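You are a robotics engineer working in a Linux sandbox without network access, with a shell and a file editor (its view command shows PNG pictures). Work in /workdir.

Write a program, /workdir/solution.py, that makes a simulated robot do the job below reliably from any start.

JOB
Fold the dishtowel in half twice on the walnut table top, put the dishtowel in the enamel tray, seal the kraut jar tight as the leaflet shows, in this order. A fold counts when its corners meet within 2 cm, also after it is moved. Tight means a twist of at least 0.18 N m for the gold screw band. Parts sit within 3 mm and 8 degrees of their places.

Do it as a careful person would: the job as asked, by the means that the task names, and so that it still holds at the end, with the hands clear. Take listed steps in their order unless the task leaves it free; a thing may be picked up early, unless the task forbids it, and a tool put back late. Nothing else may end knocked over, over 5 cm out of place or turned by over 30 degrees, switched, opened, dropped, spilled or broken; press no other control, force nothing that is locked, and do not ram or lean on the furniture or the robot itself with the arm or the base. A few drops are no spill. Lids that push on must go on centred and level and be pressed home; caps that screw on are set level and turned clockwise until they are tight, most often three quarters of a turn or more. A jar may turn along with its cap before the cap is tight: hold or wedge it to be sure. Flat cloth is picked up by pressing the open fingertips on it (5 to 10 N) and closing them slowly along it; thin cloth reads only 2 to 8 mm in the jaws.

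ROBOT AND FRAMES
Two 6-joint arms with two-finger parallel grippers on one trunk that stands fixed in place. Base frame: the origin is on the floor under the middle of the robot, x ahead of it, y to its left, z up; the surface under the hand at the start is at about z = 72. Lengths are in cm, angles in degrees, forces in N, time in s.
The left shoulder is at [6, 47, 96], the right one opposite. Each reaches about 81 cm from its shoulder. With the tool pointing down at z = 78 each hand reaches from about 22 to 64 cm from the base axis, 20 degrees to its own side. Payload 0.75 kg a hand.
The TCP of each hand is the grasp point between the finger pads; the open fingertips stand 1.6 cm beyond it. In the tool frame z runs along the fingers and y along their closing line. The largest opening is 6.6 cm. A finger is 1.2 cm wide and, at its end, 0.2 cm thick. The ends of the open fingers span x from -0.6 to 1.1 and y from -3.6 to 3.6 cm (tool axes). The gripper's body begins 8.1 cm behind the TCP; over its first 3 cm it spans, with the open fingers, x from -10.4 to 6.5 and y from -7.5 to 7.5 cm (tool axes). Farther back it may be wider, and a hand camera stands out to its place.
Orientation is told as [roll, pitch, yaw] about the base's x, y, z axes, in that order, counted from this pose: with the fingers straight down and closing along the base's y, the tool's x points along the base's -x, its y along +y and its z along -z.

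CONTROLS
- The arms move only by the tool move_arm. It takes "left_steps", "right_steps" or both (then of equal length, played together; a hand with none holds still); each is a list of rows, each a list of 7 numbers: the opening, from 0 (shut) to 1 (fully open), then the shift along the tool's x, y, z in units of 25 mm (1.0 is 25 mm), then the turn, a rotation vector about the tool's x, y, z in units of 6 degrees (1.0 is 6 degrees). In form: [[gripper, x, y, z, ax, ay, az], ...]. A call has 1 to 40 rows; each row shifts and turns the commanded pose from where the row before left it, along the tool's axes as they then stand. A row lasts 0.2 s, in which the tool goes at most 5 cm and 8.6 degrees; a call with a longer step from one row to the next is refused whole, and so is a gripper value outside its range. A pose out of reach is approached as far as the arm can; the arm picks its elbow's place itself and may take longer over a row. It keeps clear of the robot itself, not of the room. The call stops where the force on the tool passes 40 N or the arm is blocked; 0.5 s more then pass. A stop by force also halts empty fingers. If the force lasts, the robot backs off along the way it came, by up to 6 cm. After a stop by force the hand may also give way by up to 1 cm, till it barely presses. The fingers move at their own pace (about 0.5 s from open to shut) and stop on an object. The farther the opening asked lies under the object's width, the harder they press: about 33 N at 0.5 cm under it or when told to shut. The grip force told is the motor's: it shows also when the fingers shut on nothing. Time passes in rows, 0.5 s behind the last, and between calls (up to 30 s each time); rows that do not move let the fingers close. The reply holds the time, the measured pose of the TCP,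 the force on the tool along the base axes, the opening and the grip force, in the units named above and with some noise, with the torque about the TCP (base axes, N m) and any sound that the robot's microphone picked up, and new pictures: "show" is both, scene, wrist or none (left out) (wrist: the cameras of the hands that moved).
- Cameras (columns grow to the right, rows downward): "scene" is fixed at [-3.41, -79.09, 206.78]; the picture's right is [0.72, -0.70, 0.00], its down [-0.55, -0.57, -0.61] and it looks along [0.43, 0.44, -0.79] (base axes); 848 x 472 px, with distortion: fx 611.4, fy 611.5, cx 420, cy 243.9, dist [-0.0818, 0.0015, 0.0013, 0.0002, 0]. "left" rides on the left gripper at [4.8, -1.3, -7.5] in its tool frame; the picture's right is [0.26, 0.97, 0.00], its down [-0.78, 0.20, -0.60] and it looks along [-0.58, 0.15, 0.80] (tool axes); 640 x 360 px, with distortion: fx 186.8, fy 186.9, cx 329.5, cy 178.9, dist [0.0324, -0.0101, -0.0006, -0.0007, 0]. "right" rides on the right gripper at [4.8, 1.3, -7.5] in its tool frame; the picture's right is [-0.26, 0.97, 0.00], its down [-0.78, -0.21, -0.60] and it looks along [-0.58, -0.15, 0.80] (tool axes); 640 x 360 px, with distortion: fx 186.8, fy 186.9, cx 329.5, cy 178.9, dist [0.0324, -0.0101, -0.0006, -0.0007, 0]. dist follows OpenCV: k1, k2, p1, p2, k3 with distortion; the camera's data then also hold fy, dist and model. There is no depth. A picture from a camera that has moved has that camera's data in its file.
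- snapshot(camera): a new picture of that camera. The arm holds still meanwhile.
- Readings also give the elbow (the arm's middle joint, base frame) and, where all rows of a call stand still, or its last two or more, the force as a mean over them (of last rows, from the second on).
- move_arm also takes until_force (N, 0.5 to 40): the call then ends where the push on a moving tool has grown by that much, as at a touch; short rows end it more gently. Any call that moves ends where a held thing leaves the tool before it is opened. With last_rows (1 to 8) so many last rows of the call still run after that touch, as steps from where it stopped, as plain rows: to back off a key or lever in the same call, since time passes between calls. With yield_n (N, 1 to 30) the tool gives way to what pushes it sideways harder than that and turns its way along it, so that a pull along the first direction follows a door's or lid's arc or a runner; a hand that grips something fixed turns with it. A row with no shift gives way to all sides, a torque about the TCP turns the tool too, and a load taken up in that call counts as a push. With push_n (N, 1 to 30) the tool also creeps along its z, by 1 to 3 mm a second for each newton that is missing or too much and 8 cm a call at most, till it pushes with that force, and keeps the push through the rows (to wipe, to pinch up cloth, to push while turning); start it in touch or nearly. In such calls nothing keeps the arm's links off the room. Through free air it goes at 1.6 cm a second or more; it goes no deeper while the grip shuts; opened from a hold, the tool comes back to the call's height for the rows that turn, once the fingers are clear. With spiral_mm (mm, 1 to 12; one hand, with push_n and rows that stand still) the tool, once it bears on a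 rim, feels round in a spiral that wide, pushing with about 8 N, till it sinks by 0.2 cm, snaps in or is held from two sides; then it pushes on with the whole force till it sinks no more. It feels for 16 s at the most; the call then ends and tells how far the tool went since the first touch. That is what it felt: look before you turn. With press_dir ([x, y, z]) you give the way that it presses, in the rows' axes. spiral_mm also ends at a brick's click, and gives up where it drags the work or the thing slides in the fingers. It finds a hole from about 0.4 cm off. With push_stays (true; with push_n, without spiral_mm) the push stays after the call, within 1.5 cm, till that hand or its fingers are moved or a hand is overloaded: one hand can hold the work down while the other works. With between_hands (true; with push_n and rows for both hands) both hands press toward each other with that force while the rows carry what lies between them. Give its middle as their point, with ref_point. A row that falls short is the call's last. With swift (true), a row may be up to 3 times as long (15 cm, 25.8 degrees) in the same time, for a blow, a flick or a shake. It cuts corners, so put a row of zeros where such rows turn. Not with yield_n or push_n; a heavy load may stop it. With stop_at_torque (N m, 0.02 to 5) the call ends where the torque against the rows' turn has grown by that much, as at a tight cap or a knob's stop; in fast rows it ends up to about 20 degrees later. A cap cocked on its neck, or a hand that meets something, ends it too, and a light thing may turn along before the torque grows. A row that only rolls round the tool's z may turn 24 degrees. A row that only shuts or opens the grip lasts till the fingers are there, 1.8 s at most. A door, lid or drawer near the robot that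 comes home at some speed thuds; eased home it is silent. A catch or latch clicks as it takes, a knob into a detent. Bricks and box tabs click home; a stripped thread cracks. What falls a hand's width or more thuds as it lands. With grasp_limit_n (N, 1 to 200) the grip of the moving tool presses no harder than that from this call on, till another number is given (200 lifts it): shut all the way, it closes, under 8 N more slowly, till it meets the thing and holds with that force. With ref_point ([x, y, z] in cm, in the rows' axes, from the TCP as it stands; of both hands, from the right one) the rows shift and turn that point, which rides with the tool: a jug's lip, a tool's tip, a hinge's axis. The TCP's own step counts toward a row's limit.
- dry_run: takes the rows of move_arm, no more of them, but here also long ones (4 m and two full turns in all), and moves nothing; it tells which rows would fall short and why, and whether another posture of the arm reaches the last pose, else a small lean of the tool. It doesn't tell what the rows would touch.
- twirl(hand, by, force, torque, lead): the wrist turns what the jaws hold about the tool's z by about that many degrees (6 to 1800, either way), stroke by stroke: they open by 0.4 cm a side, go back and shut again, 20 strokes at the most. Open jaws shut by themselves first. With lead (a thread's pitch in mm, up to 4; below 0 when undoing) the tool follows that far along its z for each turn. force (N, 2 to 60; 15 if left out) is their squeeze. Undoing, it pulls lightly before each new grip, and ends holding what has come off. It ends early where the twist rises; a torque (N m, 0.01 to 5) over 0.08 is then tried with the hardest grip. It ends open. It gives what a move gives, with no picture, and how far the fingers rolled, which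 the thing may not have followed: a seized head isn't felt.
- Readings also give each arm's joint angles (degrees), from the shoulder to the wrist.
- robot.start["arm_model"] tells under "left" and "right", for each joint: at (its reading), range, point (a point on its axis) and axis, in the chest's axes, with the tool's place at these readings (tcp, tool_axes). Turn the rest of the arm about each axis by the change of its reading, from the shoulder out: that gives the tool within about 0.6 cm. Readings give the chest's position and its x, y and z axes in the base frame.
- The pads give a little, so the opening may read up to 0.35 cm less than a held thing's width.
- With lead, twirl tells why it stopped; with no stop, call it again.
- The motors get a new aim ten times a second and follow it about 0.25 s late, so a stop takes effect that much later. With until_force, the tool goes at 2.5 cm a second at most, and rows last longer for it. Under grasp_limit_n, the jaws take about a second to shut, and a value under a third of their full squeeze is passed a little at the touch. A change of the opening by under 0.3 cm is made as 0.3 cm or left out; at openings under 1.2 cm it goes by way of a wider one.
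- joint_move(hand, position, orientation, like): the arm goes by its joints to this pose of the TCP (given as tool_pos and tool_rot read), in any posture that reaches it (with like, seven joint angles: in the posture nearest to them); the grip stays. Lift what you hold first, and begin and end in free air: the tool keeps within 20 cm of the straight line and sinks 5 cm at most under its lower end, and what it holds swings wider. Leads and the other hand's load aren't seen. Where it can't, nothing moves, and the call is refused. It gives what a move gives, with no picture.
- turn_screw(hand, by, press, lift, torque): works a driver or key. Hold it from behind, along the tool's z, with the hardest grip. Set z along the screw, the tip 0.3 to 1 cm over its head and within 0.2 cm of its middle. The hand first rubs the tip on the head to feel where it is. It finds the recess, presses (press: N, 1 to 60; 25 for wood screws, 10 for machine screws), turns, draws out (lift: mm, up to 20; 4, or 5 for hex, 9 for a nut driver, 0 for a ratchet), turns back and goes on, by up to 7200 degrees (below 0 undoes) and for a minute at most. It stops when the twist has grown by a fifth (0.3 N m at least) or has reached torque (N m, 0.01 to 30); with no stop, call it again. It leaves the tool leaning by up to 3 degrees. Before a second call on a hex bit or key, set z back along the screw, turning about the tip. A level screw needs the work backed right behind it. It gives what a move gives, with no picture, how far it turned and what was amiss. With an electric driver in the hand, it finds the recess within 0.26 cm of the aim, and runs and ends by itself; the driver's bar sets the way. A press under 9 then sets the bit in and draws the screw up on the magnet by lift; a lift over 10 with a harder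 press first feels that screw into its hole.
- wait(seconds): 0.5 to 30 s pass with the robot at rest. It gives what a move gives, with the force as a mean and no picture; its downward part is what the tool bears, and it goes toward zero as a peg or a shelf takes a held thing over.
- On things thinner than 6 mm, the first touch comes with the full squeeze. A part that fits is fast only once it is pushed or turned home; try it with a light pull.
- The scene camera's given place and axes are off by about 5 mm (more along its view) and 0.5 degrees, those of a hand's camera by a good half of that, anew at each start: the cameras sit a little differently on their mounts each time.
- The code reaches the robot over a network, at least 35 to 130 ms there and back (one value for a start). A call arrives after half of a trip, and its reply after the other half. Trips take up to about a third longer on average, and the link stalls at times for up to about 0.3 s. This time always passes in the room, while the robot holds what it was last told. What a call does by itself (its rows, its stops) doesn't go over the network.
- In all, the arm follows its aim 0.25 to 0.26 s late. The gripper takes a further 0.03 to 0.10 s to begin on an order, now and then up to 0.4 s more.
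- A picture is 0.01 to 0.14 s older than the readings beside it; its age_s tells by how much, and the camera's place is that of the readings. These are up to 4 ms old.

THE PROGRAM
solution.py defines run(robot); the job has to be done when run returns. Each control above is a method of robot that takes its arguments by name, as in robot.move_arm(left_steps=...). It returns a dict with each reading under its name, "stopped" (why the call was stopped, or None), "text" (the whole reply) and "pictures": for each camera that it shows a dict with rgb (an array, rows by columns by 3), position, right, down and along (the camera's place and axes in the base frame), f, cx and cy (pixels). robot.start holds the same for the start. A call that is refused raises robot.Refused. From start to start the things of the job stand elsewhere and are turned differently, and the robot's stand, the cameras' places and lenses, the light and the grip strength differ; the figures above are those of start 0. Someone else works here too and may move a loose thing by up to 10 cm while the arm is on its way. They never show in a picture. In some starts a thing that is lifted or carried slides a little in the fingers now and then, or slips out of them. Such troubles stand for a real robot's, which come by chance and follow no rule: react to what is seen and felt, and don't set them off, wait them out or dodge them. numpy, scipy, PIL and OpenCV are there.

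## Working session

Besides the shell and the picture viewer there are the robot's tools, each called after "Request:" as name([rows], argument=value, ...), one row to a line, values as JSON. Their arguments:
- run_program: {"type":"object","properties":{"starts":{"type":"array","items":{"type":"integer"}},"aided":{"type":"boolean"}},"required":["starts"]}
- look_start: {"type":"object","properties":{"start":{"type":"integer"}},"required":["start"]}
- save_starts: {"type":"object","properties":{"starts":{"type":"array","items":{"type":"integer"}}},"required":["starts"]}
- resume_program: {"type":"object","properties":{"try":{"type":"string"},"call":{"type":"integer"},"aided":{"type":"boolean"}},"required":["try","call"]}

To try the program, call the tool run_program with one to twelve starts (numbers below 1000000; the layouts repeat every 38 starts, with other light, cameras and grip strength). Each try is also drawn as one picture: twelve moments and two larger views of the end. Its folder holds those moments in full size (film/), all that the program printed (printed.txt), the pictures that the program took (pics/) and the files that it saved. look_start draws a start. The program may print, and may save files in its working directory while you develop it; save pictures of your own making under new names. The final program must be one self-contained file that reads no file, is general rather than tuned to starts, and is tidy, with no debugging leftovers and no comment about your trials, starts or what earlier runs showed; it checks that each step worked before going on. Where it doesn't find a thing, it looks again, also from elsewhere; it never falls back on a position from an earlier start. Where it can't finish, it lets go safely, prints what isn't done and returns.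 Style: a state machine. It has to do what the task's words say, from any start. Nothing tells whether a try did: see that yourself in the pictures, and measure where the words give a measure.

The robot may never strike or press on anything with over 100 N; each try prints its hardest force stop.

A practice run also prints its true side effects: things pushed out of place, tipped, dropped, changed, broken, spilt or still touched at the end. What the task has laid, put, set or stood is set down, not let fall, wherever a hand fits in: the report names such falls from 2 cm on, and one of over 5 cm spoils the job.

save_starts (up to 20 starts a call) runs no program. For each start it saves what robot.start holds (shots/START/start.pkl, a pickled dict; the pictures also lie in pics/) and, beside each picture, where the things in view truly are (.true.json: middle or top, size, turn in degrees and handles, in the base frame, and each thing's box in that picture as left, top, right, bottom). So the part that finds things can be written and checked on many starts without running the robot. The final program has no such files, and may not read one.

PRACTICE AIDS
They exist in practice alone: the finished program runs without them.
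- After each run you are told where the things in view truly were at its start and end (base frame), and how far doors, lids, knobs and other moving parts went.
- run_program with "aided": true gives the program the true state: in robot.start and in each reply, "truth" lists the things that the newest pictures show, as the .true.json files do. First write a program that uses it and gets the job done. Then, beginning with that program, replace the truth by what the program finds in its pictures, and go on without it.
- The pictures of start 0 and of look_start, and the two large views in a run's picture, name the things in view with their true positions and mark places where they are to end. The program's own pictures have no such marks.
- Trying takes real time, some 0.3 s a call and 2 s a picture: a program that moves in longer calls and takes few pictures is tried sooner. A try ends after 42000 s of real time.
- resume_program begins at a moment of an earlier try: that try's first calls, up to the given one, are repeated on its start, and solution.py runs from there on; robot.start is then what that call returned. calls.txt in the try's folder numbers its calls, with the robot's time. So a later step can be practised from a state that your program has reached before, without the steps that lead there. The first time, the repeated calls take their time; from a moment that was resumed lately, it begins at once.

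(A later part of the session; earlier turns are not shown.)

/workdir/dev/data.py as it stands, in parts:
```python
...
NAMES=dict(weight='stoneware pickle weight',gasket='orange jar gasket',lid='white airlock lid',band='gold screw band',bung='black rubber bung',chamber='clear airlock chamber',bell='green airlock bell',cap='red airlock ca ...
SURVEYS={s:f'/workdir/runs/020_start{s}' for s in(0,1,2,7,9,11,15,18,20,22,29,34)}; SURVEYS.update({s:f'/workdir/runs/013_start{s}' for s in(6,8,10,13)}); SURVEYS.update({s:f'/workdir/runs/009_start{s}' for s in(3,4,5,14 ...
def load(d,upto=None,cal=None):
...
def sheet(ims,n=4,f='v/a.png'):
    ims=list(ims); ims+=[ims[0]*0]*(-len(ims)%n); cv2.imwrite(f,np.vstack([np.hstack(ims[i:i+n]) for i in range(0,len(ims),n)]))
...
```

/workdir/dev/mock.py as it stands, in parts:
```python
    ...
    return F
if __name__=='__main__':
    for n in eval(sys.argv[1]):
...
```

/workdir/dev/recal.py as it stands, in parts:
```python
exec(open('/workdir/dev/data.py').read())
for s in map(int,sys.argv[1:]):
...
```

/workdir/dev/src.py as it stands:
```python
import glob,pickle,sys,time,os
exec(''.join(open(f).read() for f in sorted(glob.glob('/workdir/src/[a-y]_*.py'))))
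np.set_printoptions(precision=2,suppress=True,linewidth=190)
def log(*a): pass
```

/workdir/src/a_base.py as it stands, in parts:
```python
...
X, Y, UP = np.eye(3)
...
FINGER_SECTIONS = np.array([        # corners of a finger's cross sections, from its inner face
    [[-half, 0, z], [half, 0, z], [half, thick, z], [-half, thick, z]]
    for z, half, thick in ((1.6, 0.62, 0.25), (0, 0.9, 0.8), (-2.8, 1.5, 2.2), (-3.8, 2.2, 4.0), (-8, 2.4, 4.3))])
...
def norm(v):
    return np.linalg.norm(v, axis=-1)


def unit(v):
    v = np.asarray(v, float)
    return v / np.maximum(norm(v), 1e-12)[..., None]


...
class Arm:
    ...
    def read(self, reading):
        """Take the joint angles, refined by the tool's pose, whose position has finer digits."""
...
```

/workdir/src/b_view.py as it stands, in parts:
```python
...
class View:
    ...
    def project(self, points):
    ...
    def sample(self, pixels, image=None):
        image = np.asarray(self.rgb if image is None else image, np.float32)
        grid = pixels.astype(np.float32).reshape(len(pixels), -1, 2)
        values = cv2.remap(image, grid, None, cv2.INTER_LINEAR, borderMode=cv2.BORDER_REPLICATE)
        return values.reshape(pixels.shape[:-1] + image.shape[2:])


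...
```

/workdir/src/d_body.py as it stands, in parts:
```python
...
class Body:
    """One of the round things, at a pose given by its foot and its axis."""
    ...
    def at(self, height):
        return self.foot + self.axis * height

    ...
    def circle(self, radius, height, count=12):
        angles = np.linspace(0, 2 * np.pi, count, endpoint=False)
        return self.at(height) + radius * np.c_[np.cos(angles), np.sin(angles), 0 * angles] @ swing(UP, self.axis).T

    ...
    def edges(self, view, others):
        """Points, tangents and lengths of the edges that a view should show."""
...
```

Request:
run_program(starts=[0,3,4,5,6,10], aided=true)

```text
start 0: the program ran to its end; ended at 78 s after 25 calls; force stops 0; side effects: none; picture: runs/021_start0/film.png
truly, at the start (base frame, cm): dishtowel middle [50.9, -5.1, 72.1], its own corners [[35.7, 15.8, 72.1], [35.7, -24.4, 72.1], [65.5, -25.4, 72.1], [65.4, 14.9, 72.1]], 100% lying open; walnut table top top [64.0, -3.0, 72.0], turned -90.0 degrees; enamel tray top [62.4, -41.7, 72.4], turned -114.0 degrees; kraut jar middle [67.7, 20.4, 77.7], turned 87.0 degrees; stoneware pickle weight middle [48.4, 36.5, 73.0], turned -60.0 degrees; orange jar gasket middle [68.4, 36.6, 74.4], turned -96.0 degrees; white airlock lid middle [50.7, 22.9, 73.0], turned -70.0 degrees; black rubber bung middle [50.1, 29.0, 72.9], turned 98.0 degrees; clear airlock chamber middle [40.1, 34.4, 74.5], turned 155.0 degrees; green airlock bell middle [57.9, 23.4, 73.5], turned -62.0 degrees; gold screw band middle [53.5, 51.2, 72.9], turned 62.0 degrees; red airlock cap middle [41.9, 31.6, 72.8], turned -80.0 degrees
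truly, at the end (base frame, cm): dishtowel middle [49.7, -43.4, 73.7], its own corners [[34.3, -27.1, 72.1], [44.9, -54.6, 72.4], [48.4, -45.5, 74.6], [60.3, -25.0, 73.5]], 60% lying open; walnut table top top [64.0, -3.0, 72.0], turned -90.0 degrees; enamel tray top [62.4, -41.7, 72.4], turned -114.0 degrees; kraut jar middle [67.7, 20.4, 77.7], turned 87.0 degrees; stoneware pickle weight middle [48.4, 36.5, 73.0], turned -60.0 degrees; orange jar gasket middle [68.4, 36.6, 74.4], turned -96.0 degrees; white airlock lid middle [50.7, 22.9, 73.0], turned -70.0 degrees; black rubber bung middle [50.1, 29.0, 72.9], turned 98.0 degrees; clear airlock chamber middle [40.1, 34.4, 74.5], turned 155.0 degrees; green airlock bell middle [57.9, 23.4, 73.5], turned -62.0 degrees; gold screw band middle [53.5, 51.2, 72.9], turned 62.0 degrees; red airlock cap middle [41.9, 31.6, 72.8], turned -80.0 degrees; airlock parts board middle [62.5, 37.3, 73.5], turned -96.0 degrees; kraut jar leaflet middle [85.0, 5.3, 85.3], turned -86.0 degrees; enamel tray middle [62.4, -41.7, 73.2], turned -114.0 degrees
solution.py", line 1225, in move_jar
    rig, arm, jar = self.rig, self.arm, self.inspect("jar")
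                                        ~~~~~~~~~~~~^^^^^^^
  File "solution.py", line 1096, in inspect
    raise Trouble(f"the {name} is not to be found")
<run_path>.Trouble: the jar is not to be found

start 3: the program ran to its end; ended at 80 s after 25 calls; force stops 0; side effects: none; picture: runs/021_start3/film.png
truly, at the start (base frame, cm): dishtowel middle [45.9, -0.1, 72.1], its own corners [[30.7, 20.8, 72.1], [30.7, -19.4, 72.1], [60.5, -20.4, 72.1], [60.4, 19.9, 72.1]], 100% lying open; walnut table top top [59.0, 2.0, 72.0], turned -90.0 degrees; enamel tray top [50.7, -34.0, 72.4], turned -96.0 degrees; kraut jar middle [51.0, 30.5, 77.7], turned 166.0 degrees; stoneware pickle weight middle [61.9, 26.5, 73.0], turned 3.0 degrees; orange jar gasket middle [57.7, 45.5, 74.4], turned -96.0 degrees; white airlock lid middle [37.8, 30.6, 73.0], turned 128.0 degrees; black rubber bung middle [65.6, 43.7, 72.9], turned 84.0 degrees; clear airlock chamber middle [51.9, 51.9, 74.5], turned 129.0 degrees; green airlock bell middle [69.7, 31.0, 73.5], turned -70.0 degrees; gold screw band middle [33.9, 46.8, 72.9], turned -153.0 degrees; red airlock cap middle [29.0, 31.0, 72.8], turned -39.0 degrees; airlock parts board middle [51.7, 46.2, 73.5], turned -96.0 degrees; enamel tray middle [50.7, -34.0, 73.2], turned -96.0 degrees
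truly, at the end (base frame, cm): dishtowel middle [48.9, -33.9, 73.5], its own corners [[30.6, -19.0, 72.1], [46.3, -43.7, 74.2], [48.5, -39.7, 72.5], [59.9, -15.0, 72.1]], 67% lying open; walnut table top top [59.0, 2.0, 72.0], turned -90.0 degrees; enamel tray top [50.7, -34.0, 72.4], turned -96.0 degrees; kraut jar middle [51.0, 30.5, 77.7], turned 166.0 degrees; stoneware pickle weight middle [61.9, 26.5, 73.0], turned 3.0 degrees; orange jar gasket middle [57.7, 45.5, 74.4], turned -96.0 degrees; white airlock lid middle [37.8, 30.6, 73.0], turned 128.0 degrees; black rubber bung middle [65.6, 43.7, 72.9], turned 84.0 degrees; clear airlock chamber middle [51.9, 51.9, 74.5], turned 129.0 degrees; green airlock bell middle [69.7, 31.0, 73.5], turned -70.0 degrees; gold screw band middle [33.9, 46.8, 72.9], turned -153.0 degrees; red airlock cap middle [29.0, 31.0, 72.8], turned -39.0 degrees; enamel tray middle [50.7, -34.0, 73.2], turned -96.0 degrees; kraut jar leaflet middle [77.6, 4.2, 85.3], turned -92.0 degrees; airlock parts board middle [51.7, 46.2, 73.5], turned -96.0 degrees
 "solution.py", line 1225, in move_jar
    rig, arm, jar = self.rig, self.arm, self.inspect("jar")
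                                        ~~~~~~~~~~~~^^^^^^^
  File "solution.py", line 1095, in inspect
    raise Trouble(f"the {name} is somewhere else")
<run_path>.Trouble: the jar is somewhere else

start 4: the program ran to its end; ended at 296 s after 200 calls; force stops 0; side effects: kraut gasket is still touched; picture: runs/021_start4/film.png
truly, at the start (base frame, cm): dishtowel middle [45.9, -0.1, 72.1], its own corners [[30.7, 20.8, 72.1], [30.7, -19.4, 72.1], [60.5, -20.4, 72.1], [60.4, 19.9, 72.1]], 100% lying open; walnut table top top [59.0, 2.0, 72.0], turned -90.0 degrees; enamel tray top [53.2, -38.2, 72.4], turned -89.0 degrees; kraut jar middle [56.6, 25.5, 77.7], turned -81.0 degrees; stoneware pickle weight middle [52.5, 33.8, 73.0], turned -3.0 degrees; orange jar gasket middle [54.8, 43.5, 74.4], turned -103.0 degrees; white airlock lid middle [45.5, 31.3, 73.0], turned -146.0 degrees; black rubber bung middle [62.1, 48.4, 72.9], turned -80.0 degrees; clear airlock chamber middle [25.9, 31.7, 74.5], turned 35.0 degrees; green airlock bell middle [66.7, 26.1, 73.5], turned 24.0 degrees; gold screw band middle [35.3, 25.6, 72.9], turned -27.0 degrees; red airlock cap middle [34.6, 40.8, 72.8], turned 49.0 degrees; airlock parts board middle [49.0, 44.8, 73.5], turned -103.0 degrees
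truly, at the end (base frame, cm): dishtowel middle [48.3, -38.3, 73.6], its own corners [[30.6, -22.7, 72.1], [51.3, -46.0, 72.5], [51.5, -42.1, 72.5], [60.1, -19.8, 72.1]], 66% lying open; walnut table top top [59.0, 2.0, 72.0], turned -90.0 degrees; enamel tray top [53.2, -38.2, 72.4], turned -89.0 degrees; kraut jar middle [41.3, 12.5, 77.7], turned -81.0 degrees; stoneware pickle weight middle [41.4, 12.5, 82.2], turned -22.0 degrees; orange jar gasket middle [44.2, 13.0, 84.2], turned -125.0 degrees; white airlock lid middle [45.5, 31.3, 73.0], turned -146.0 degrees; black rubber bung middle [62.1, 48.4, 72.9], turned -80.0 degrees; clear airlock chamber middle [25.9, 31.7, 74.5], turned 35.0 degrees; green airlock bell middle [66.7, 26.1, 73.5], turned 24.0 degrees; gold screw band middle [35.3, 25.6, 72.9], turned -27.0 degrees; red airlock cap middle [34.6, 40.8, 72.8], turned 49.0 degrees; airlock parts board middle [48.9, 44.9, 73.5], turned -103.0 degrees; kraut jar leaflet middle [78.2, -3.0, 85.3], turned -98.0 degrees
olution.py", line 1426, in run
    try: experiment(TAP)
         ~~~~~~~~~~^^^^^
  File "solution.py", line 1459, in experiment
    s.insert()
    ~~~~~~~~^^
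  File "solution.py", line 1349, in insert
    raise Trouble(f"the {self.part} does not go in")
<run_path>.Trouble: the gasket does not go in

start 5: the program ran to its end; ended at 81 s after 25 calls; force stops 0; side effects: none; picture: runs/021_start5/film.png
truly, at the start (base frame, cm): dishtowel middle [44.2, -0.2, 72.1], its own corners [[28.0, 20.0, 72.1], [29.8, -20.1, 72.1], [59.5, -19.8, 72.1], [57.7, 20.4, 72.1]], 100% lying open; walnut table top top [59.0, 2.0, 72.0], turned -90.0 degrees; kraut jar middle [52.9, 33.0, 77.7], turned -90.0 degrees; stoneware pickle weight middle [45.3, 54.7, 73.0], turned -55.0 degrees; orange jar gasket middle [56.5, 43.0, 74.4], turned -90.0 degrees; white airlock lid middle [66.5, 47.4, 73.0], turned -114.0 degrees; black rubber bung middle [51.9, 49.0, 72.9], turned -23.0 degrees; clear airlock chamber middle [37.5, 26.7, 74.5], turned 41.0 degrees; green airlock bell middle [72.1, 30.7, 73.5], turned 37.0 degrees; gold screw band middle [28.6, 36.0, 72.9], turned 167.0 degrees; red airlock cap middle [40.9, 24.5, 72.8], turned 122.0 degrees; airlock parts board middle [50.5, 43.0, 73.5], turned -90.0 degrees; kraut jar leaflet middle [75.6, -0.2, 85.3], turned -83.0 degrees
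truly, at the end (base frame, cm): dishtowel middle [48.3, -37.7, 73.6], its own corners [[29.8, -23.2, 72.1], [40.8, -50.3, 73.8], [46.7, -44.5, 72.9], [59.0, -18.1, 72.1]], 70% lying open; walnut table top top [59.0, 2.0, 72.0], turned -90.0 degrees; enamel tray top [56.0, -38.0, 72.4], turned -95.0 degrees; kraut jar middle [52.9, 33.0, 77.7], turned -90.0 degrees; stoneware pickle weight middle [45.3, 54.7, 73.0], turned -55.0 degrees; orange jar gasket middle [56.5, 43.0, 74.4], turned -90.0 degrees; white airlock lid middle [66.5, 47.4, 73.0], turned -114.0 degrees; black rubber bung middle [51.9, 49.0, 72.9], turned -23.0 degrees; clear airlock chamber middle [37.5, 26.7, 74.5], turned 41.0 degrees; green airlock bell middle [72.1, 30.7, 73.5], turned 37.0 degrees; gold screw band middle [28.6, 36.0, 72.9], turned 167.0 degrees; red airlock cap middle [40.9, 24.5, 72.8], turned 122.0 degrees; enamel tray middle [56.0, -38.0, 73.2], turned -95.0 degrees; kraut jar leaflet middle [75.6, -0.2, 85.3], turned -83.0 degrees; airlock parts board middle [50.5, 43.0, 73.5], turned -90.0 degrees
solution.py", line 1225, in move_jar
    rig, arm, jar = self.rig, self.arm, self.inspect("jar")
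                                        ~~~~~~~~~~~~^^^^^^^
  File "solution.py", line 1096, in inspect
    raise Trouble(f"the {name} is not to be found")
<run_path>.Trouble: the jar is not to be found

start 6: the program ran to its end; ended at 82 s after 25 calls; force stops 0; side effects: none; picture: runs/021_start6/film.png
truly, at the start (base frame, cm): dishtowel middle [46.9, -5.9, 72.1], its own corners [[30.7, 14.3, 72.1], [32.5, -25.8, 72.1], [62.2, -25.6, 72.1], [60.4, 14.6, 72.1]], 100% lying open; walnut table top top [59.0, -3.0, 72.0], turned -90.0 degrees; enamel tray top [43.9, -43.5, 72.4], turned -79.0 degrees; kraut jar middle [60.3, 21.4, 77.7], turned -77.0 degrees; stoneware pickle weight middle [38.5, 21.3, 73.0], turned -180.0 degrees; orange jar gasket middle [56.0, 38.3, 74.4], turned -87.0 degrees; white airlock lid middle [49.0, 20.5, 73.0], turned -34.0 degrees; black rubber bung middle [44.9, 28.9, 72.9], turned 150.0 degrees; clear airlock chamber middle [33.4, 28.0, 74.5], turned -162.0 degrees; green airlock bell middle [51.1, 46.0, 73.5], turned 124.0 degrees; gold screw band middle [31.7, 35.8, 72.9], turned 151.0 degrees; red airlock cap middle [64.4, 34.2, 72.8], turned 137.0 degrees; airlock parts board middle [50.0, 38.0, 73.5], turned -87.0 degrees
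truly, at the end (base frame, cm): dishtowel middle [43.4, -45.2, 73.8], its own corners [[28.8, -30.8, 72.1], [43.6, -49.6, 72.5], [46.6, -45.5, 72.5], [53.5, -28.2, 72.5]], 52% lying open; walnut table top top [59.0, -3.0, 72.0], turned -90.0 degrees; kraut jar middle [60.3, 21.4, 77.7], turned -77.0 degrees; stoneware pickle weight middle [38.5, 21.3, 73.0], turned -180.0 degrees; orange jar gasket middle [56.0, 38.3, 74.4], turned -87.0 degrees; white airlock lid middle [49.0, 20.5, 73.0], turned -34.0 degrees; black rubber bung middle [44.9, 28.9, 72.9], turned 150.0 degrees; clear airlock chamber middle [33.4, 28.0, 74.5], turned -162.0 degrees; green airlock bell middle [51.1, 46.0, 73.5], turned 124.0 degrees; gold screw band middle [31.7, 35.8, 72.9], turned 151.0 degrees; red airlock cap middle [64.4, 34.2, 72.8], turned 137.0 degrees; airlock parts board middle [50.0, 38.0, 73.5], turned -87.0 degrees; enamel tray middle [43.9, -43.5, 73.2], turned -79.0 degrees; kraut jar leaflet middle [79.4, 10.6, 85.3], turned -89.0 degrees
solution.py", line 1225, in move_jar
    rig, arm, jar = self.rig, self.arm, self.inspect("jar")
                                        ~~~~~~~~~~~~^^^^^^^
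  File "solution.py", line 1096, in inspect
    raise Trouble(f"the {name} is not to be found")
<run_path>.Trouble: the jar is not to be found

start 10: the program ran to its end; ended at 306 s after 218 calls; force stops 0; side effects: kraut gasket is still touched; picture: runs/021_start10/film.png
truly, at the start (base frame, cm): dishtowel middle [45.9, -10.1, 72.1], its own corners [[30.7, 10.8, 72.1], [30.7, -29.4, 72.1], [60.5, -30.4, 72.1], [60.4, 9.9, 72.1]], 100% lying open; walnut table top top [59.0, -8.0, 72.0], turned -90.0 degrees; enamel tray top [50.4, -49.0, 72.4], turned -66.0 degrees; kraut jar middle [44.1, 16.7, 77.7], turned -30.0 degrees; stoneware pickle weight middle [53.8, 22.5, 73.0], turned 139.0 degrees; orange jar gasket middle [59.9, 33.3, 74.4], turned -89.0 degrees; white airlock lid middle [26.7, 32.0, 73.0], turned 91.0 degrees; black rubber bung middle [58.6, 40.2, 72.9], turned 90.0 degrees; clear airlock chamber middle [39.6, 26.2, 74.5], turned -128.0 degrees; green airlock bell middle [62.0, 44.8, 73.5], turned 84.0 degrees; gold screw band middle [31.3, 17.8, 72.9], turned 173.0 degrees; red airlock cap middle [35.8, 36.4, 72.8], turned -174.0 degrees; airlock parts board middle [53.9, 33.2, 73.5], turned -89.0 degrees
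truly, at the end (base frame, cm): dishtowel middle [49.0, -52.8, 74.3], its own corners [[37.8, -39.1, 72.2], [40.3, -58.4, 72.5], [50.3, -49.9, 72.5], [57.4, -35.6, 72.5]], 42% lying open; walnut table top top [59.0, -8.0, 72.0], turned -90.0 degrees; kraut jar middle [43.7, 14.5, 77.7], turned -30.0 degrees; stoneware pickle weight middle [43.7, 14.4, 82.2], turned 140.0 degrees; orange jar gasket middle [43.8, 14.4, 84.1], turned -102.0 degrees; white airlock lid middle [26.7, 32.0, 73.0], turned 91.0 degrees; black rubber bung middle [58.6, 40.2, 72.9], turned 90.0 degrees; clear airlock chamber middle [39.6, 26.2, 74.5], turned -128.0 degrees; green airlock bell middle [62.0, 44.8, 73.5], turned 84.0 degrees; gold screw band middle [31.3, 17.8, 72.9], turned 173.0 degrees; red airlock cap middle [35.8, 36.4, 72.8], turned -174.0 degrees; airlock parts board middle [53.9, 33.2, 73.5], turned -89.0 degrees; kraut jar leaflet middle [81.3, -2.4, 85.3], turned -92.0 degrees
olution.py", line 1426, in run
    try: experiment(TAP)
         ~~~~~~~~~~^^^^^
  File "solution.py", line 1459, in experiment
    s.insert()
    ~~~~~~~~^^
  File "solution.py", line 1349, in insert
    raise Trouble(f"the {self.part} does not go in")
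<run_path>.Trouble: the gasket does not go in
```

```bash
cd /workdir; cut -c1-190 runs/021_start4/log.txt | head -75; for s in 0 3 5 6; do head -10 runs/021_start$s/log.txt | cut -c1-100 | grep -e jar -e MISS; done
```

```text
[9 t24] jar [56.5 25.6 77.6] lean 0 m0.30 err [-0.08  0.05 -0.08] T0
[9 t24] weight [52.6 33.9 73.1] lean 0 m0.67 err [0.09 0.07 0.07] T0
[9 t24] gasket [54.9 43.4 74.3] lean 0 m0.62 err [ 0.06 -0.12 -0.05] T0
[9 t24] lid [45.5 31.3 73.1] lean 0 m0.67 err [-0.04 -0.01  0.08] T0
[9 t24] band [35.3 25.6 72.9] lean 0 m1.11 err [ 0.05  0.05 -0.02] T0
[9 t24] bung [62.1 48.4 72.9] lean 0 m0.59 err [0.01 0.02 0.04] T0
[9 t24] MISSING chamber
[9 t24] bell [66.8 26.1 73.5] lean 0 m0.76 err [ 0.14 -0.    0.  ] T0
[9 t24] cap [34.7 40.9 72.8] lean 0 m0.87 err [ 0.14  0.08 -0.03] T0
[9 t24] board [49. 45. 72.] [49.0, 44.8, 73.5]
[19 t62] route [56.73 25.72 72.23] [41.33 12.33 73.2 ] 18
[20 t65] low look jar [56.6 25.6 77.5] lean 0 m0.44 err [ 0.01  0.1  -0.16] T0
[26 t72] at grasp 0.02 [ 0.01  0.02 11.8 ] [ 8.  -3.3 -1.2]
[27 t73] gripped 5.05
[27 t73] jar lifts 0.7000000000000028
[28 t74] jar up [ 0.13 -0.07  0.08]
[29 t78] jar there [ 0.13 -0.08 -0.05] 5.05
[38 t99] neck 0.33 jar [41.4 12.6 77.7] lean 0 m0.00 err [0.07 0.08 0.  ] T0
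[38 t99] ===== weight
[41 t108] inspected weight [52.6 33.9 73.1] lean 0 m0.81 err [0.12 0.12 0.07] T0
[42 t111] low look weight [52.6 33.9 73. ] lean 0 m0.77 err [0.12 0.14 0.03] T0
[48 t119] at grasp 0.06 [0.02 0.02 2.6 ] [-6.6  1.8 -1.4]
[49 t120] gripped 0.87
[50 t121] load [-0.03  0.    2.59] [ 0. -0. -1.] merit 0.28 w 0.87 weight [52.6 34.  74.5] lean 0 m0.28 err [0.09 0.08 0.  ] T0
[59 t133] base [ 0.31  0.07 -0.  ] 0.22 side [ 0.32 -0.08  0.02] 0.43
[59 t133] load [-0.06  0.04  2.56] [ 0.01  0.   -1.  ] merit 0.38 w 0.87 weight [41.4 12.7 85.2] lean 0 m0.38 err [0.1  0.17 0.02] T0
[59 t133] off [-0.28  0.02  0.07] true [0. 0.] z12.2 T0
[63 t136] base [-0.33 -0.08  0.  ] 0.26 side [ 0.03 -0.03 -0.03] 0.43
[63 t136] load [-0.1   0.06  2.53] [ 0.01  0.   -1.  ] merit 0.41 w 0.87 weight [41.7 12.7 85.1] lean 0 m0.41 err [ 0.08  0.16 -0.05] T0
[63 t136] off [ 0.34  0.09 -0.01] true [0.3 0. ] z12.1 T0
[69 t143] over [0.11 0.03 0.25] [-1.4  0.7 -1.4]
[70 t145] down [-0.05  0.07 -0.41] [ 7.54 -6.57  3.58] [-0.1  0. ] z11.0 T1
[71 t148] seat [ 0.05 -0.    0.66] [ 8.43 -7.61 12.04] [ 0.  -0.1] z9.2 T0
[72 t149] eased [0.06 0.04 0.91] [ 4.2 -4.8 -5.5] [0. 0.] z9.4 T0
[77 t152] base [0.02 0.01 0.  ] 0.33 side [ 0.04 -0.04 -0.06] 0.52
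[77 t152] seated [0.12 0.04 0.17] weight [41.5 12.6 81.7] lean 1 m0.33 err [ 0.08  0.11 -0.48] T0 [0.1 0. ] z9.2 T0
[77 t152] ===== gasket
[80 t162] inspected gasket [54.9 43.5 74.4] lean 0 m1.12 err [0.08 0.05 0.  ] T0
[81 t165] low look gasket [54.9 43.6 74.4] lean 0 m1.13 err [ 0.09  0.1  -0.02] T0
[87 t172] at grasp 0.08 [0.01 0.07 1.67] [ 7.3 -0.7 -0.3]
[88 t174] gripped 4.96
[89 t176] load [0.06 0.03 1.6 ] [ 0. -0. -1.] merit 0.97 w 4.96 gasket [54.8 43.6 76.1] lean 0 m0.97 err [0.09 0.12 0.03] T0
[96 t187] base [0.39 0.27 0.  ] 0.38 side [ 0.36 -0.07  0.1 ] 0.38
[96 t187] load [0.09 0.05 1.56] [-0. -0. -1.] merit 0.73 w 4.96 gasket [41.4 12.6 84.4] lean 0 m0.73 err [0.05 0.12 0.03] T1
[96 t187] off [-0.41 -0.24  0.07] true [0. 0.] z12.2 T1
[103 t194] base [-0.4 -0.4 -0. ] 0.47 side [ 0.06 -0.08 -0.09] 0.38
[103 t194] load [0.07 0.05 1.59] [ 0.01 -0.   -1.  ] merit 0.79 w 4.96 gasket [41.8 12.8 84.4] lean 1 m0.79 err [ 0.1   0.15 -0.02] T0
[103 t194] off [0.44 0.39 0.03] true [0.4 0.2] z12.2 T0
[104 t196] over [ 0.   -0.01  0.19] [ 1.9 -1.6 -2.9]
[105 t197] down [-0.02 -0.   -0.01] [ 4.64 -4.97  6.35] [-0.1 -0.2] z11.5 T0
[113 t204] base [ 0.05  0.04 -0.  ] 0.51 side [ 0.1  -0.08 -0.08] 0.46
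[113 t204] load [0.07 0.05 1.58] [ 0.02  0.   -1.  ] merit 0.79 w 4.96 gasket [41.3 12.4 84. ] lean 1 m0.79 err [ 0.1   0.1  -0.03] T0
[113 t204] off [-0.11 -0.1   0.06] true [-0.1 -0.2] z11.8 T0
[120 t211] base [ 0.31 -0.01  0.  ] 0.41 side [ 0.39 -0.14 -0.03] 0.47
[120 t211] load [0.08 0.05 1.56] [ 0.02  0.   -1.  ] merit 0.73 w 4.96 gasket [41.5 12.5 84. ] lean 0 m0.73 err [ 0.07  0.09 -0.04] T1
[120 t211] off [-0.25 -0.    0.05] true [ 0.1 -0.1] z11.8 T1
[123 t216] over [-0.01  0.    0.19] [-4.2  4.8 -3. ]
[124 t217] down [-0.07  0.   -0.04] [ 8.31 -8.1   7.11] [ 0.3 -0.2] z11.4 T1
[132 t224] base [0.3  0.04 0.  ] 0.39 side [ 0.67 -0.19  0.02] 0.4
[132 t224] load [0.07 0.06 1.56] [ 0.01 -0.   -1.  ] merit 0.65 w 4.96 gasket [41.7 12.5 84. ] lean 1 m0.65 err [ 0.03  0.12 -0.03] T2
[132 t224] off [-0.3  -0.01  0.06] true [ 0.4 -0.1] z11.7 T2
[137 t229] base [0.11 0.05 0.  ] 0.41 side [ 0.79 -0.22  0.03] 0.38
[137 t229] load [0.08 0.06 1.55] [ 0. -0. -1.] merit 0.63 w 4.96 gasket [42.  12.6 83.9] lean 0 m0.63 err [ 0.11  0.16 -0.09] T1
[137 t229] off [-0.13 -0.02  0.01] true [ 0.6 -0.1] z11.7 T1
[143 t238] over [ 0.05 -0.11  0.24] [ 5.1 -4.2 -0.9]
[144 t240] down [ 0.    0.07 -0.08] [ 6.21 -6.39  6.29] [0.8 0. ] z11.3 T3
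[152 t247] base [0.29 0.06 0.  ] 0.39 side [ 1.05 -0.27  0.08] 0.35
[152 t247] load [0.09 0.05 1.57] [-0.03 -0.   -1.  ] merit 0.6 w 4.96 gasket [42.2 12.6 83.9] lean 1 m0.60 err [ 0.09  0.16 -0.1 ] T3
[152 t247] off [-0.25 -0.07 -0.01] true [ 0.8 -0.1] z11.6 T3
[156 t249] base [0.31 0.11 0.  ] 0.24 side [ 1.32 -0.31  0.15] 0.36
[156 t249] load [0.09 0.06 1.56] [-0.03 -0.   -1.  ] merit 0.54 w 4.96 gasket [42.4 12.6 83.9] lean 0 m0.54 err [ 0.05  0.11 -0.11] T2
[156 t249] off [-0.29 -0.14 -0.02] true [1.1 0. ] z11.7 T2
[162 t257] over [-0.02  0.07  0.15] [-3.1  1.5 -3.3]
[163 t259] down [-0.05  0.03 -0.07] [ 6.71 -5.23  7.94] [1.3 0.1] z11.3 T2
[169 t264] base [0.3  0.11 0.  ] 0.23 side [ 1.6  -0.35  0.23] 0.31
[9 t23] MISSING jar
[9 t24] MISSING jar
[9 t24] MISSING jar
[9 t24] MISSING jar
```

```bash
cd /workdir && cat > dev/kv.py <<'E'
"""kv.py RUN calls... : crops of the kept watch views with the model drawn"""
exec(open('/workdir/dev/data.py').read())
def kept(d):
    arms,views,T=load(d); K=pickle.load(open(d+'/kept.pkl','rb')); out=[]
    for call,part,base,eyes,bodies,held in K:
        vs=[[v for v in views if v.call<=call and v.arm.name==n][-1] for n,e in eyes]
        out.append(dict(call=call,part=part,base=base,views=vs,eyes=[e for n,e in eyes],bodies={n:Body(n,*b) for n,b in bodies.items()},held=held and Body(part,*held)))
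    return arms,views,out
def crop(v,c,r,bodies=(),others=(),size=380):
    p=v.project(c); rp=r*187/norm(c-v.eye)*1.15; k=size/2/rp; M=np.array([[-k,0,k*(rp+p[0])],[0,-k,k*(rp+p[1])]],float)
    im=cv2.warpAffine(v.rgb,M,(size,size),flags=cv2.INTER_CUBIC)
    for b in bodies:
        for q in v.project(b.edges(v,list(bodies)+list(others))[0])@M[:,:2].T+M[:,2]: cv2.circle(im,(int(round(q[0])),int(round(q[1]))),1,(255,0,255),-1)
    return np.ascontiguousarray(im[...,::-1])
if __name__=='__main__' and len(sys.argv)>1:
    arms,views,K=kept('/workdir/runs/'+sys.argv[1]); ims=[]
    for c in map(int,sys.argv[2:]):
        k=min(K,key=lambda k:abs(k['call']-c)); b=k['bodies'][k['base']]; bs=[b]+([k['held']] if k['held'] else [k['bodies'][k['part']]])
        for v,e in zip(k['views'],k['eyes']):
            v.eye=e; ims+=[crop(v,b.at(b.height),3.8),crop(v,b.at(b.height),3.8,bs,k['bodies'].values())]
    sheet(ims,4)
E
python3 dev/kv.py 021_start4 59 77 96
```

```text
(no output)
```

View /workdir/v/a.png

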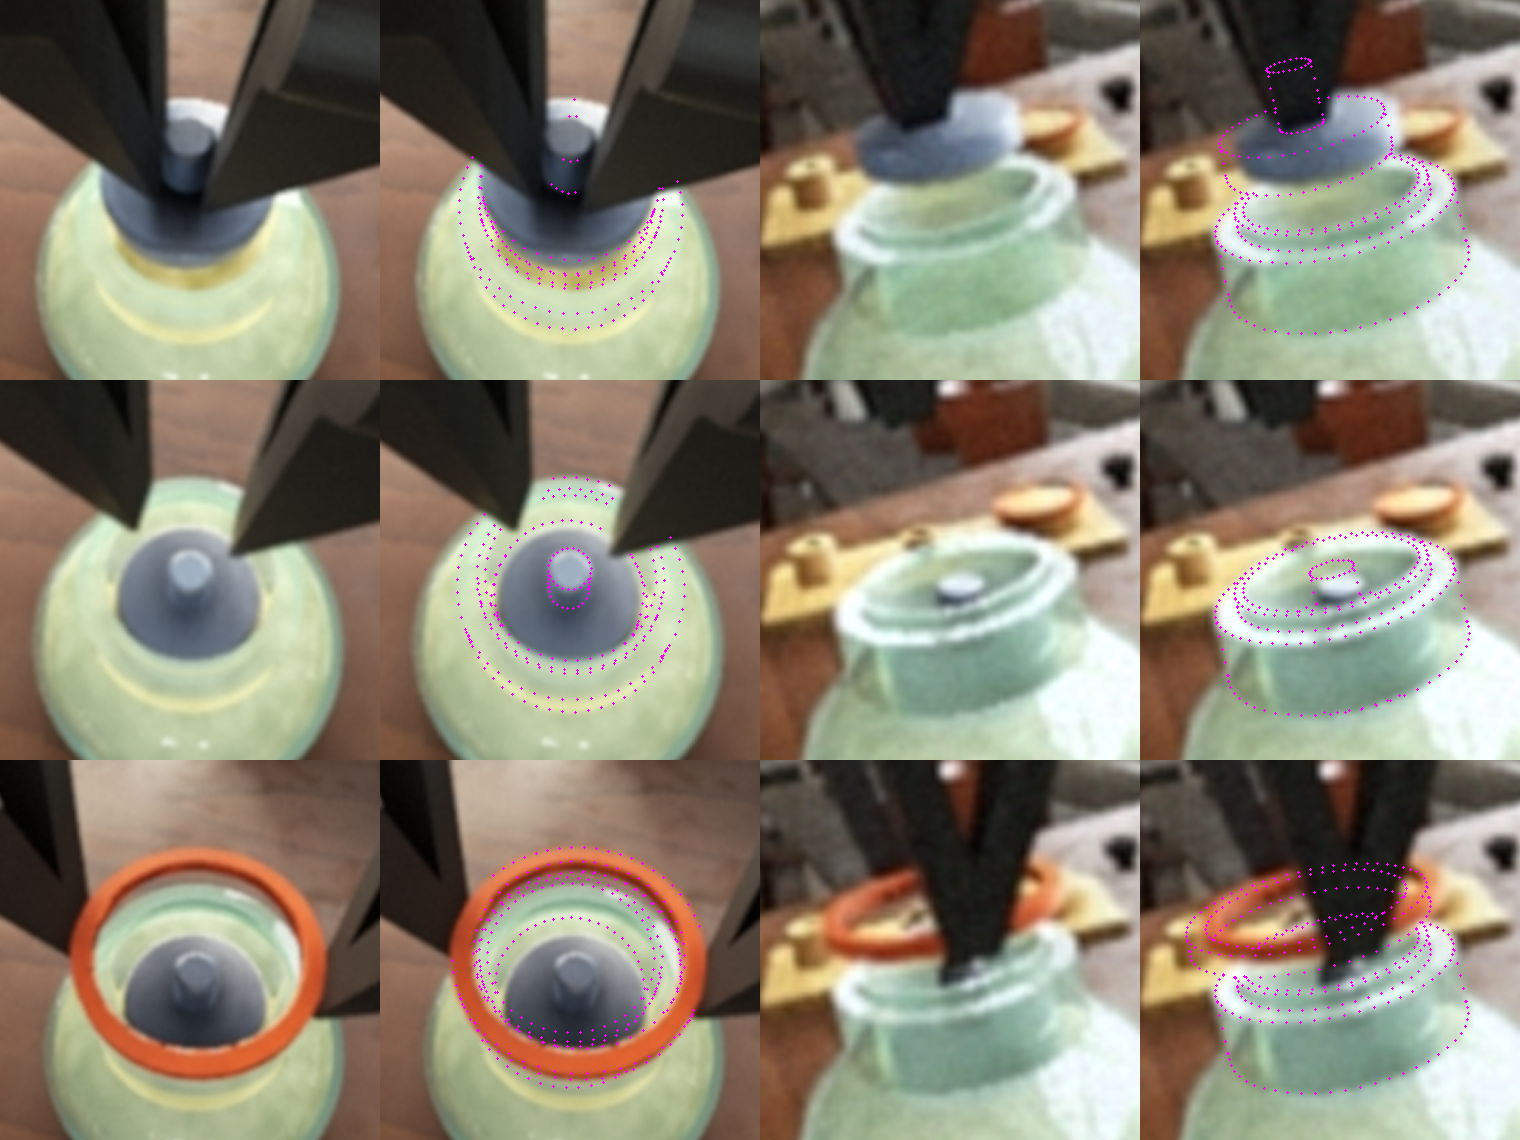

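```bash
cd /workdir && cat > dev/t.py <<'E'
import sys; sys.argv=sys.argv[:1]
exec(open('/workdir/dev/kv.py').read())
ims=[]
for d in('021_start4','021_start10'):
    arms,views,K=kept('/workdir/runs/'+d); print(d,arms[0].mount[0],arms[1].mount[0])
    for k in (K[0],[k for k in K if k['part']=='gasket'][0],K[2]):
        L,R=k['views']; tool=L.tool
        for v in(L,R):
            c=tool[0]+tool[1][:,2]; r=3.4; size=380
            im=crop(v,c,r); p=v.project(c); rp=r*187/norm(c-v.eye)*1.15; kk=size/2/rp; M=np.array([[-kk,0,kk*(rp+p[0])],[0,-kk,kk*(rp+p[1])]],float)
            im=(255*(im/255)**.6).astype(np.uint8)
            for side in(1,-1):
                C=v.project((FINGER_SECTIONS[:3]+Y*L.width/2)*[1,side,1]@tool[1].T+tool[0])@M[:,:2].T+M[:,2]
                cv2.polylines(im,[c.astype(np.int32) for c in C.transpose(1,0,2)],False,(0,255,255),1); cv2.polylines(im,[C[0].astype(np.int32)],True,(0,0,255),1)
            ims.append(im)
sheet(ims,4)
E
python3 dev/t.py
```

```text
021_start4 [ 4.88 -0.92 -7.38] [ 4.43  1.32 -7.21]
021_start10 [ 4.75 -1.25 -7.23] [ 4.82  1.1  -7.21]
```

View /workdir/v/a.png

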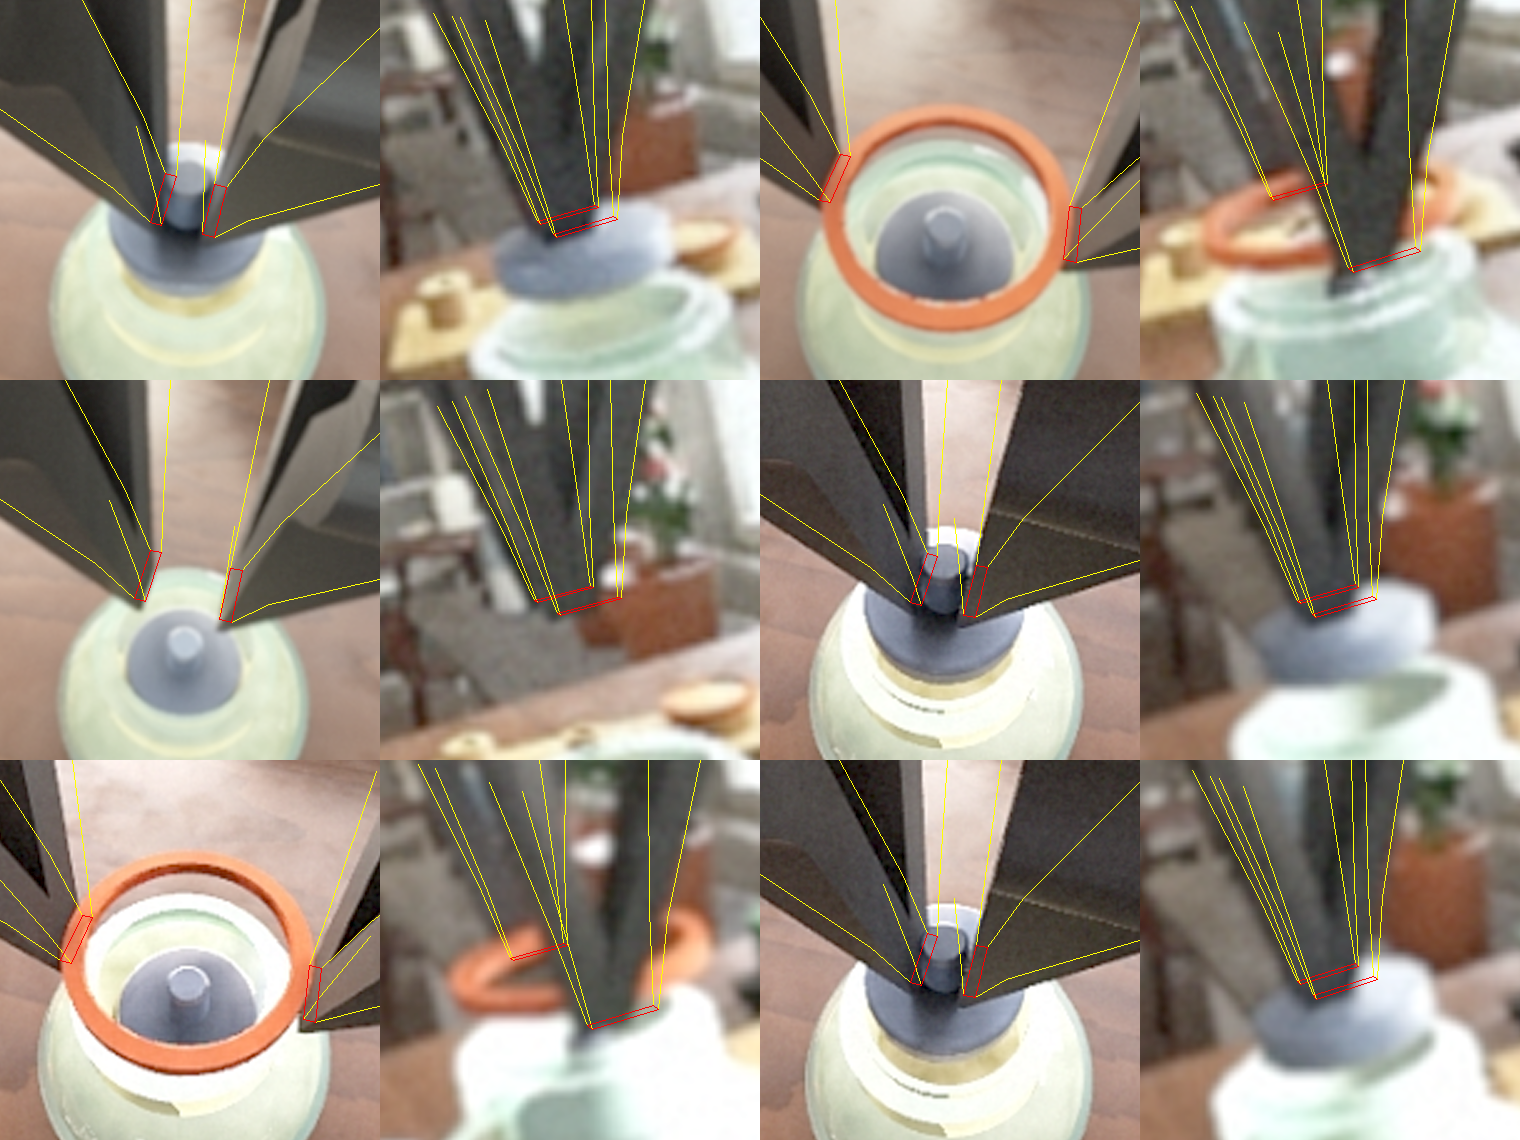

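```bash
cd /workdir && cat > dev/t.py <<'E'
import sys; sys.argv=sys.argv[:1]
exec(open('/workdir/dev/kv.py').read())
ims=[]
for d in('021_start4','021_start10'):
    arms,views,K=kept('/workdir/runs/'+d); k=K[2]; v=k['views'][1]; v.eye=k['eyes'][1]; j=k['bodies']['jar']
    # each (r,z): sample at the contour point of a cylinder of that radius
    R=np.arange(-5,5,.016); Z=np.arange(12.5,-.8,-.016); f=unit((v.eye-j.foot)*[1,1,0]); s=np.cross(UP,f); D=norm((v.eye-j.foot)[:2]); ph=np.arccos(np.abs(R)/D)
    P=j.foot+Z[:,None,None]*UP+(np.abs(R)*np.cos(ph))[None,:,None]*f+(R*np.sin(ph))[None,:,None]*s
    im=v.sample(v.project(P)).astype(np.uint8)[...,::-1].copy(); print(v.eye-j.foot)
    for r,z in[(3.75,0),(4.05,.4),(4.05,4),(4.05,8),(3.95,8.6),(3.7,9.2),(3.3,9.65),(2.55,9.9),(2.55,11.2),(2.07,11.5)]:
        for sg in(1,-1): cv2.circle(im,(int((sg*r+5)/.016),int((12.5-z)/.016)),3,(255,0,255),-1)
    ims.append(im)
sheet(ims,2)
E
python3 dev/t.py
```

```text
[ -5.23 -20.56  19.05]
[ -4.71 -20.48  19.26]
```

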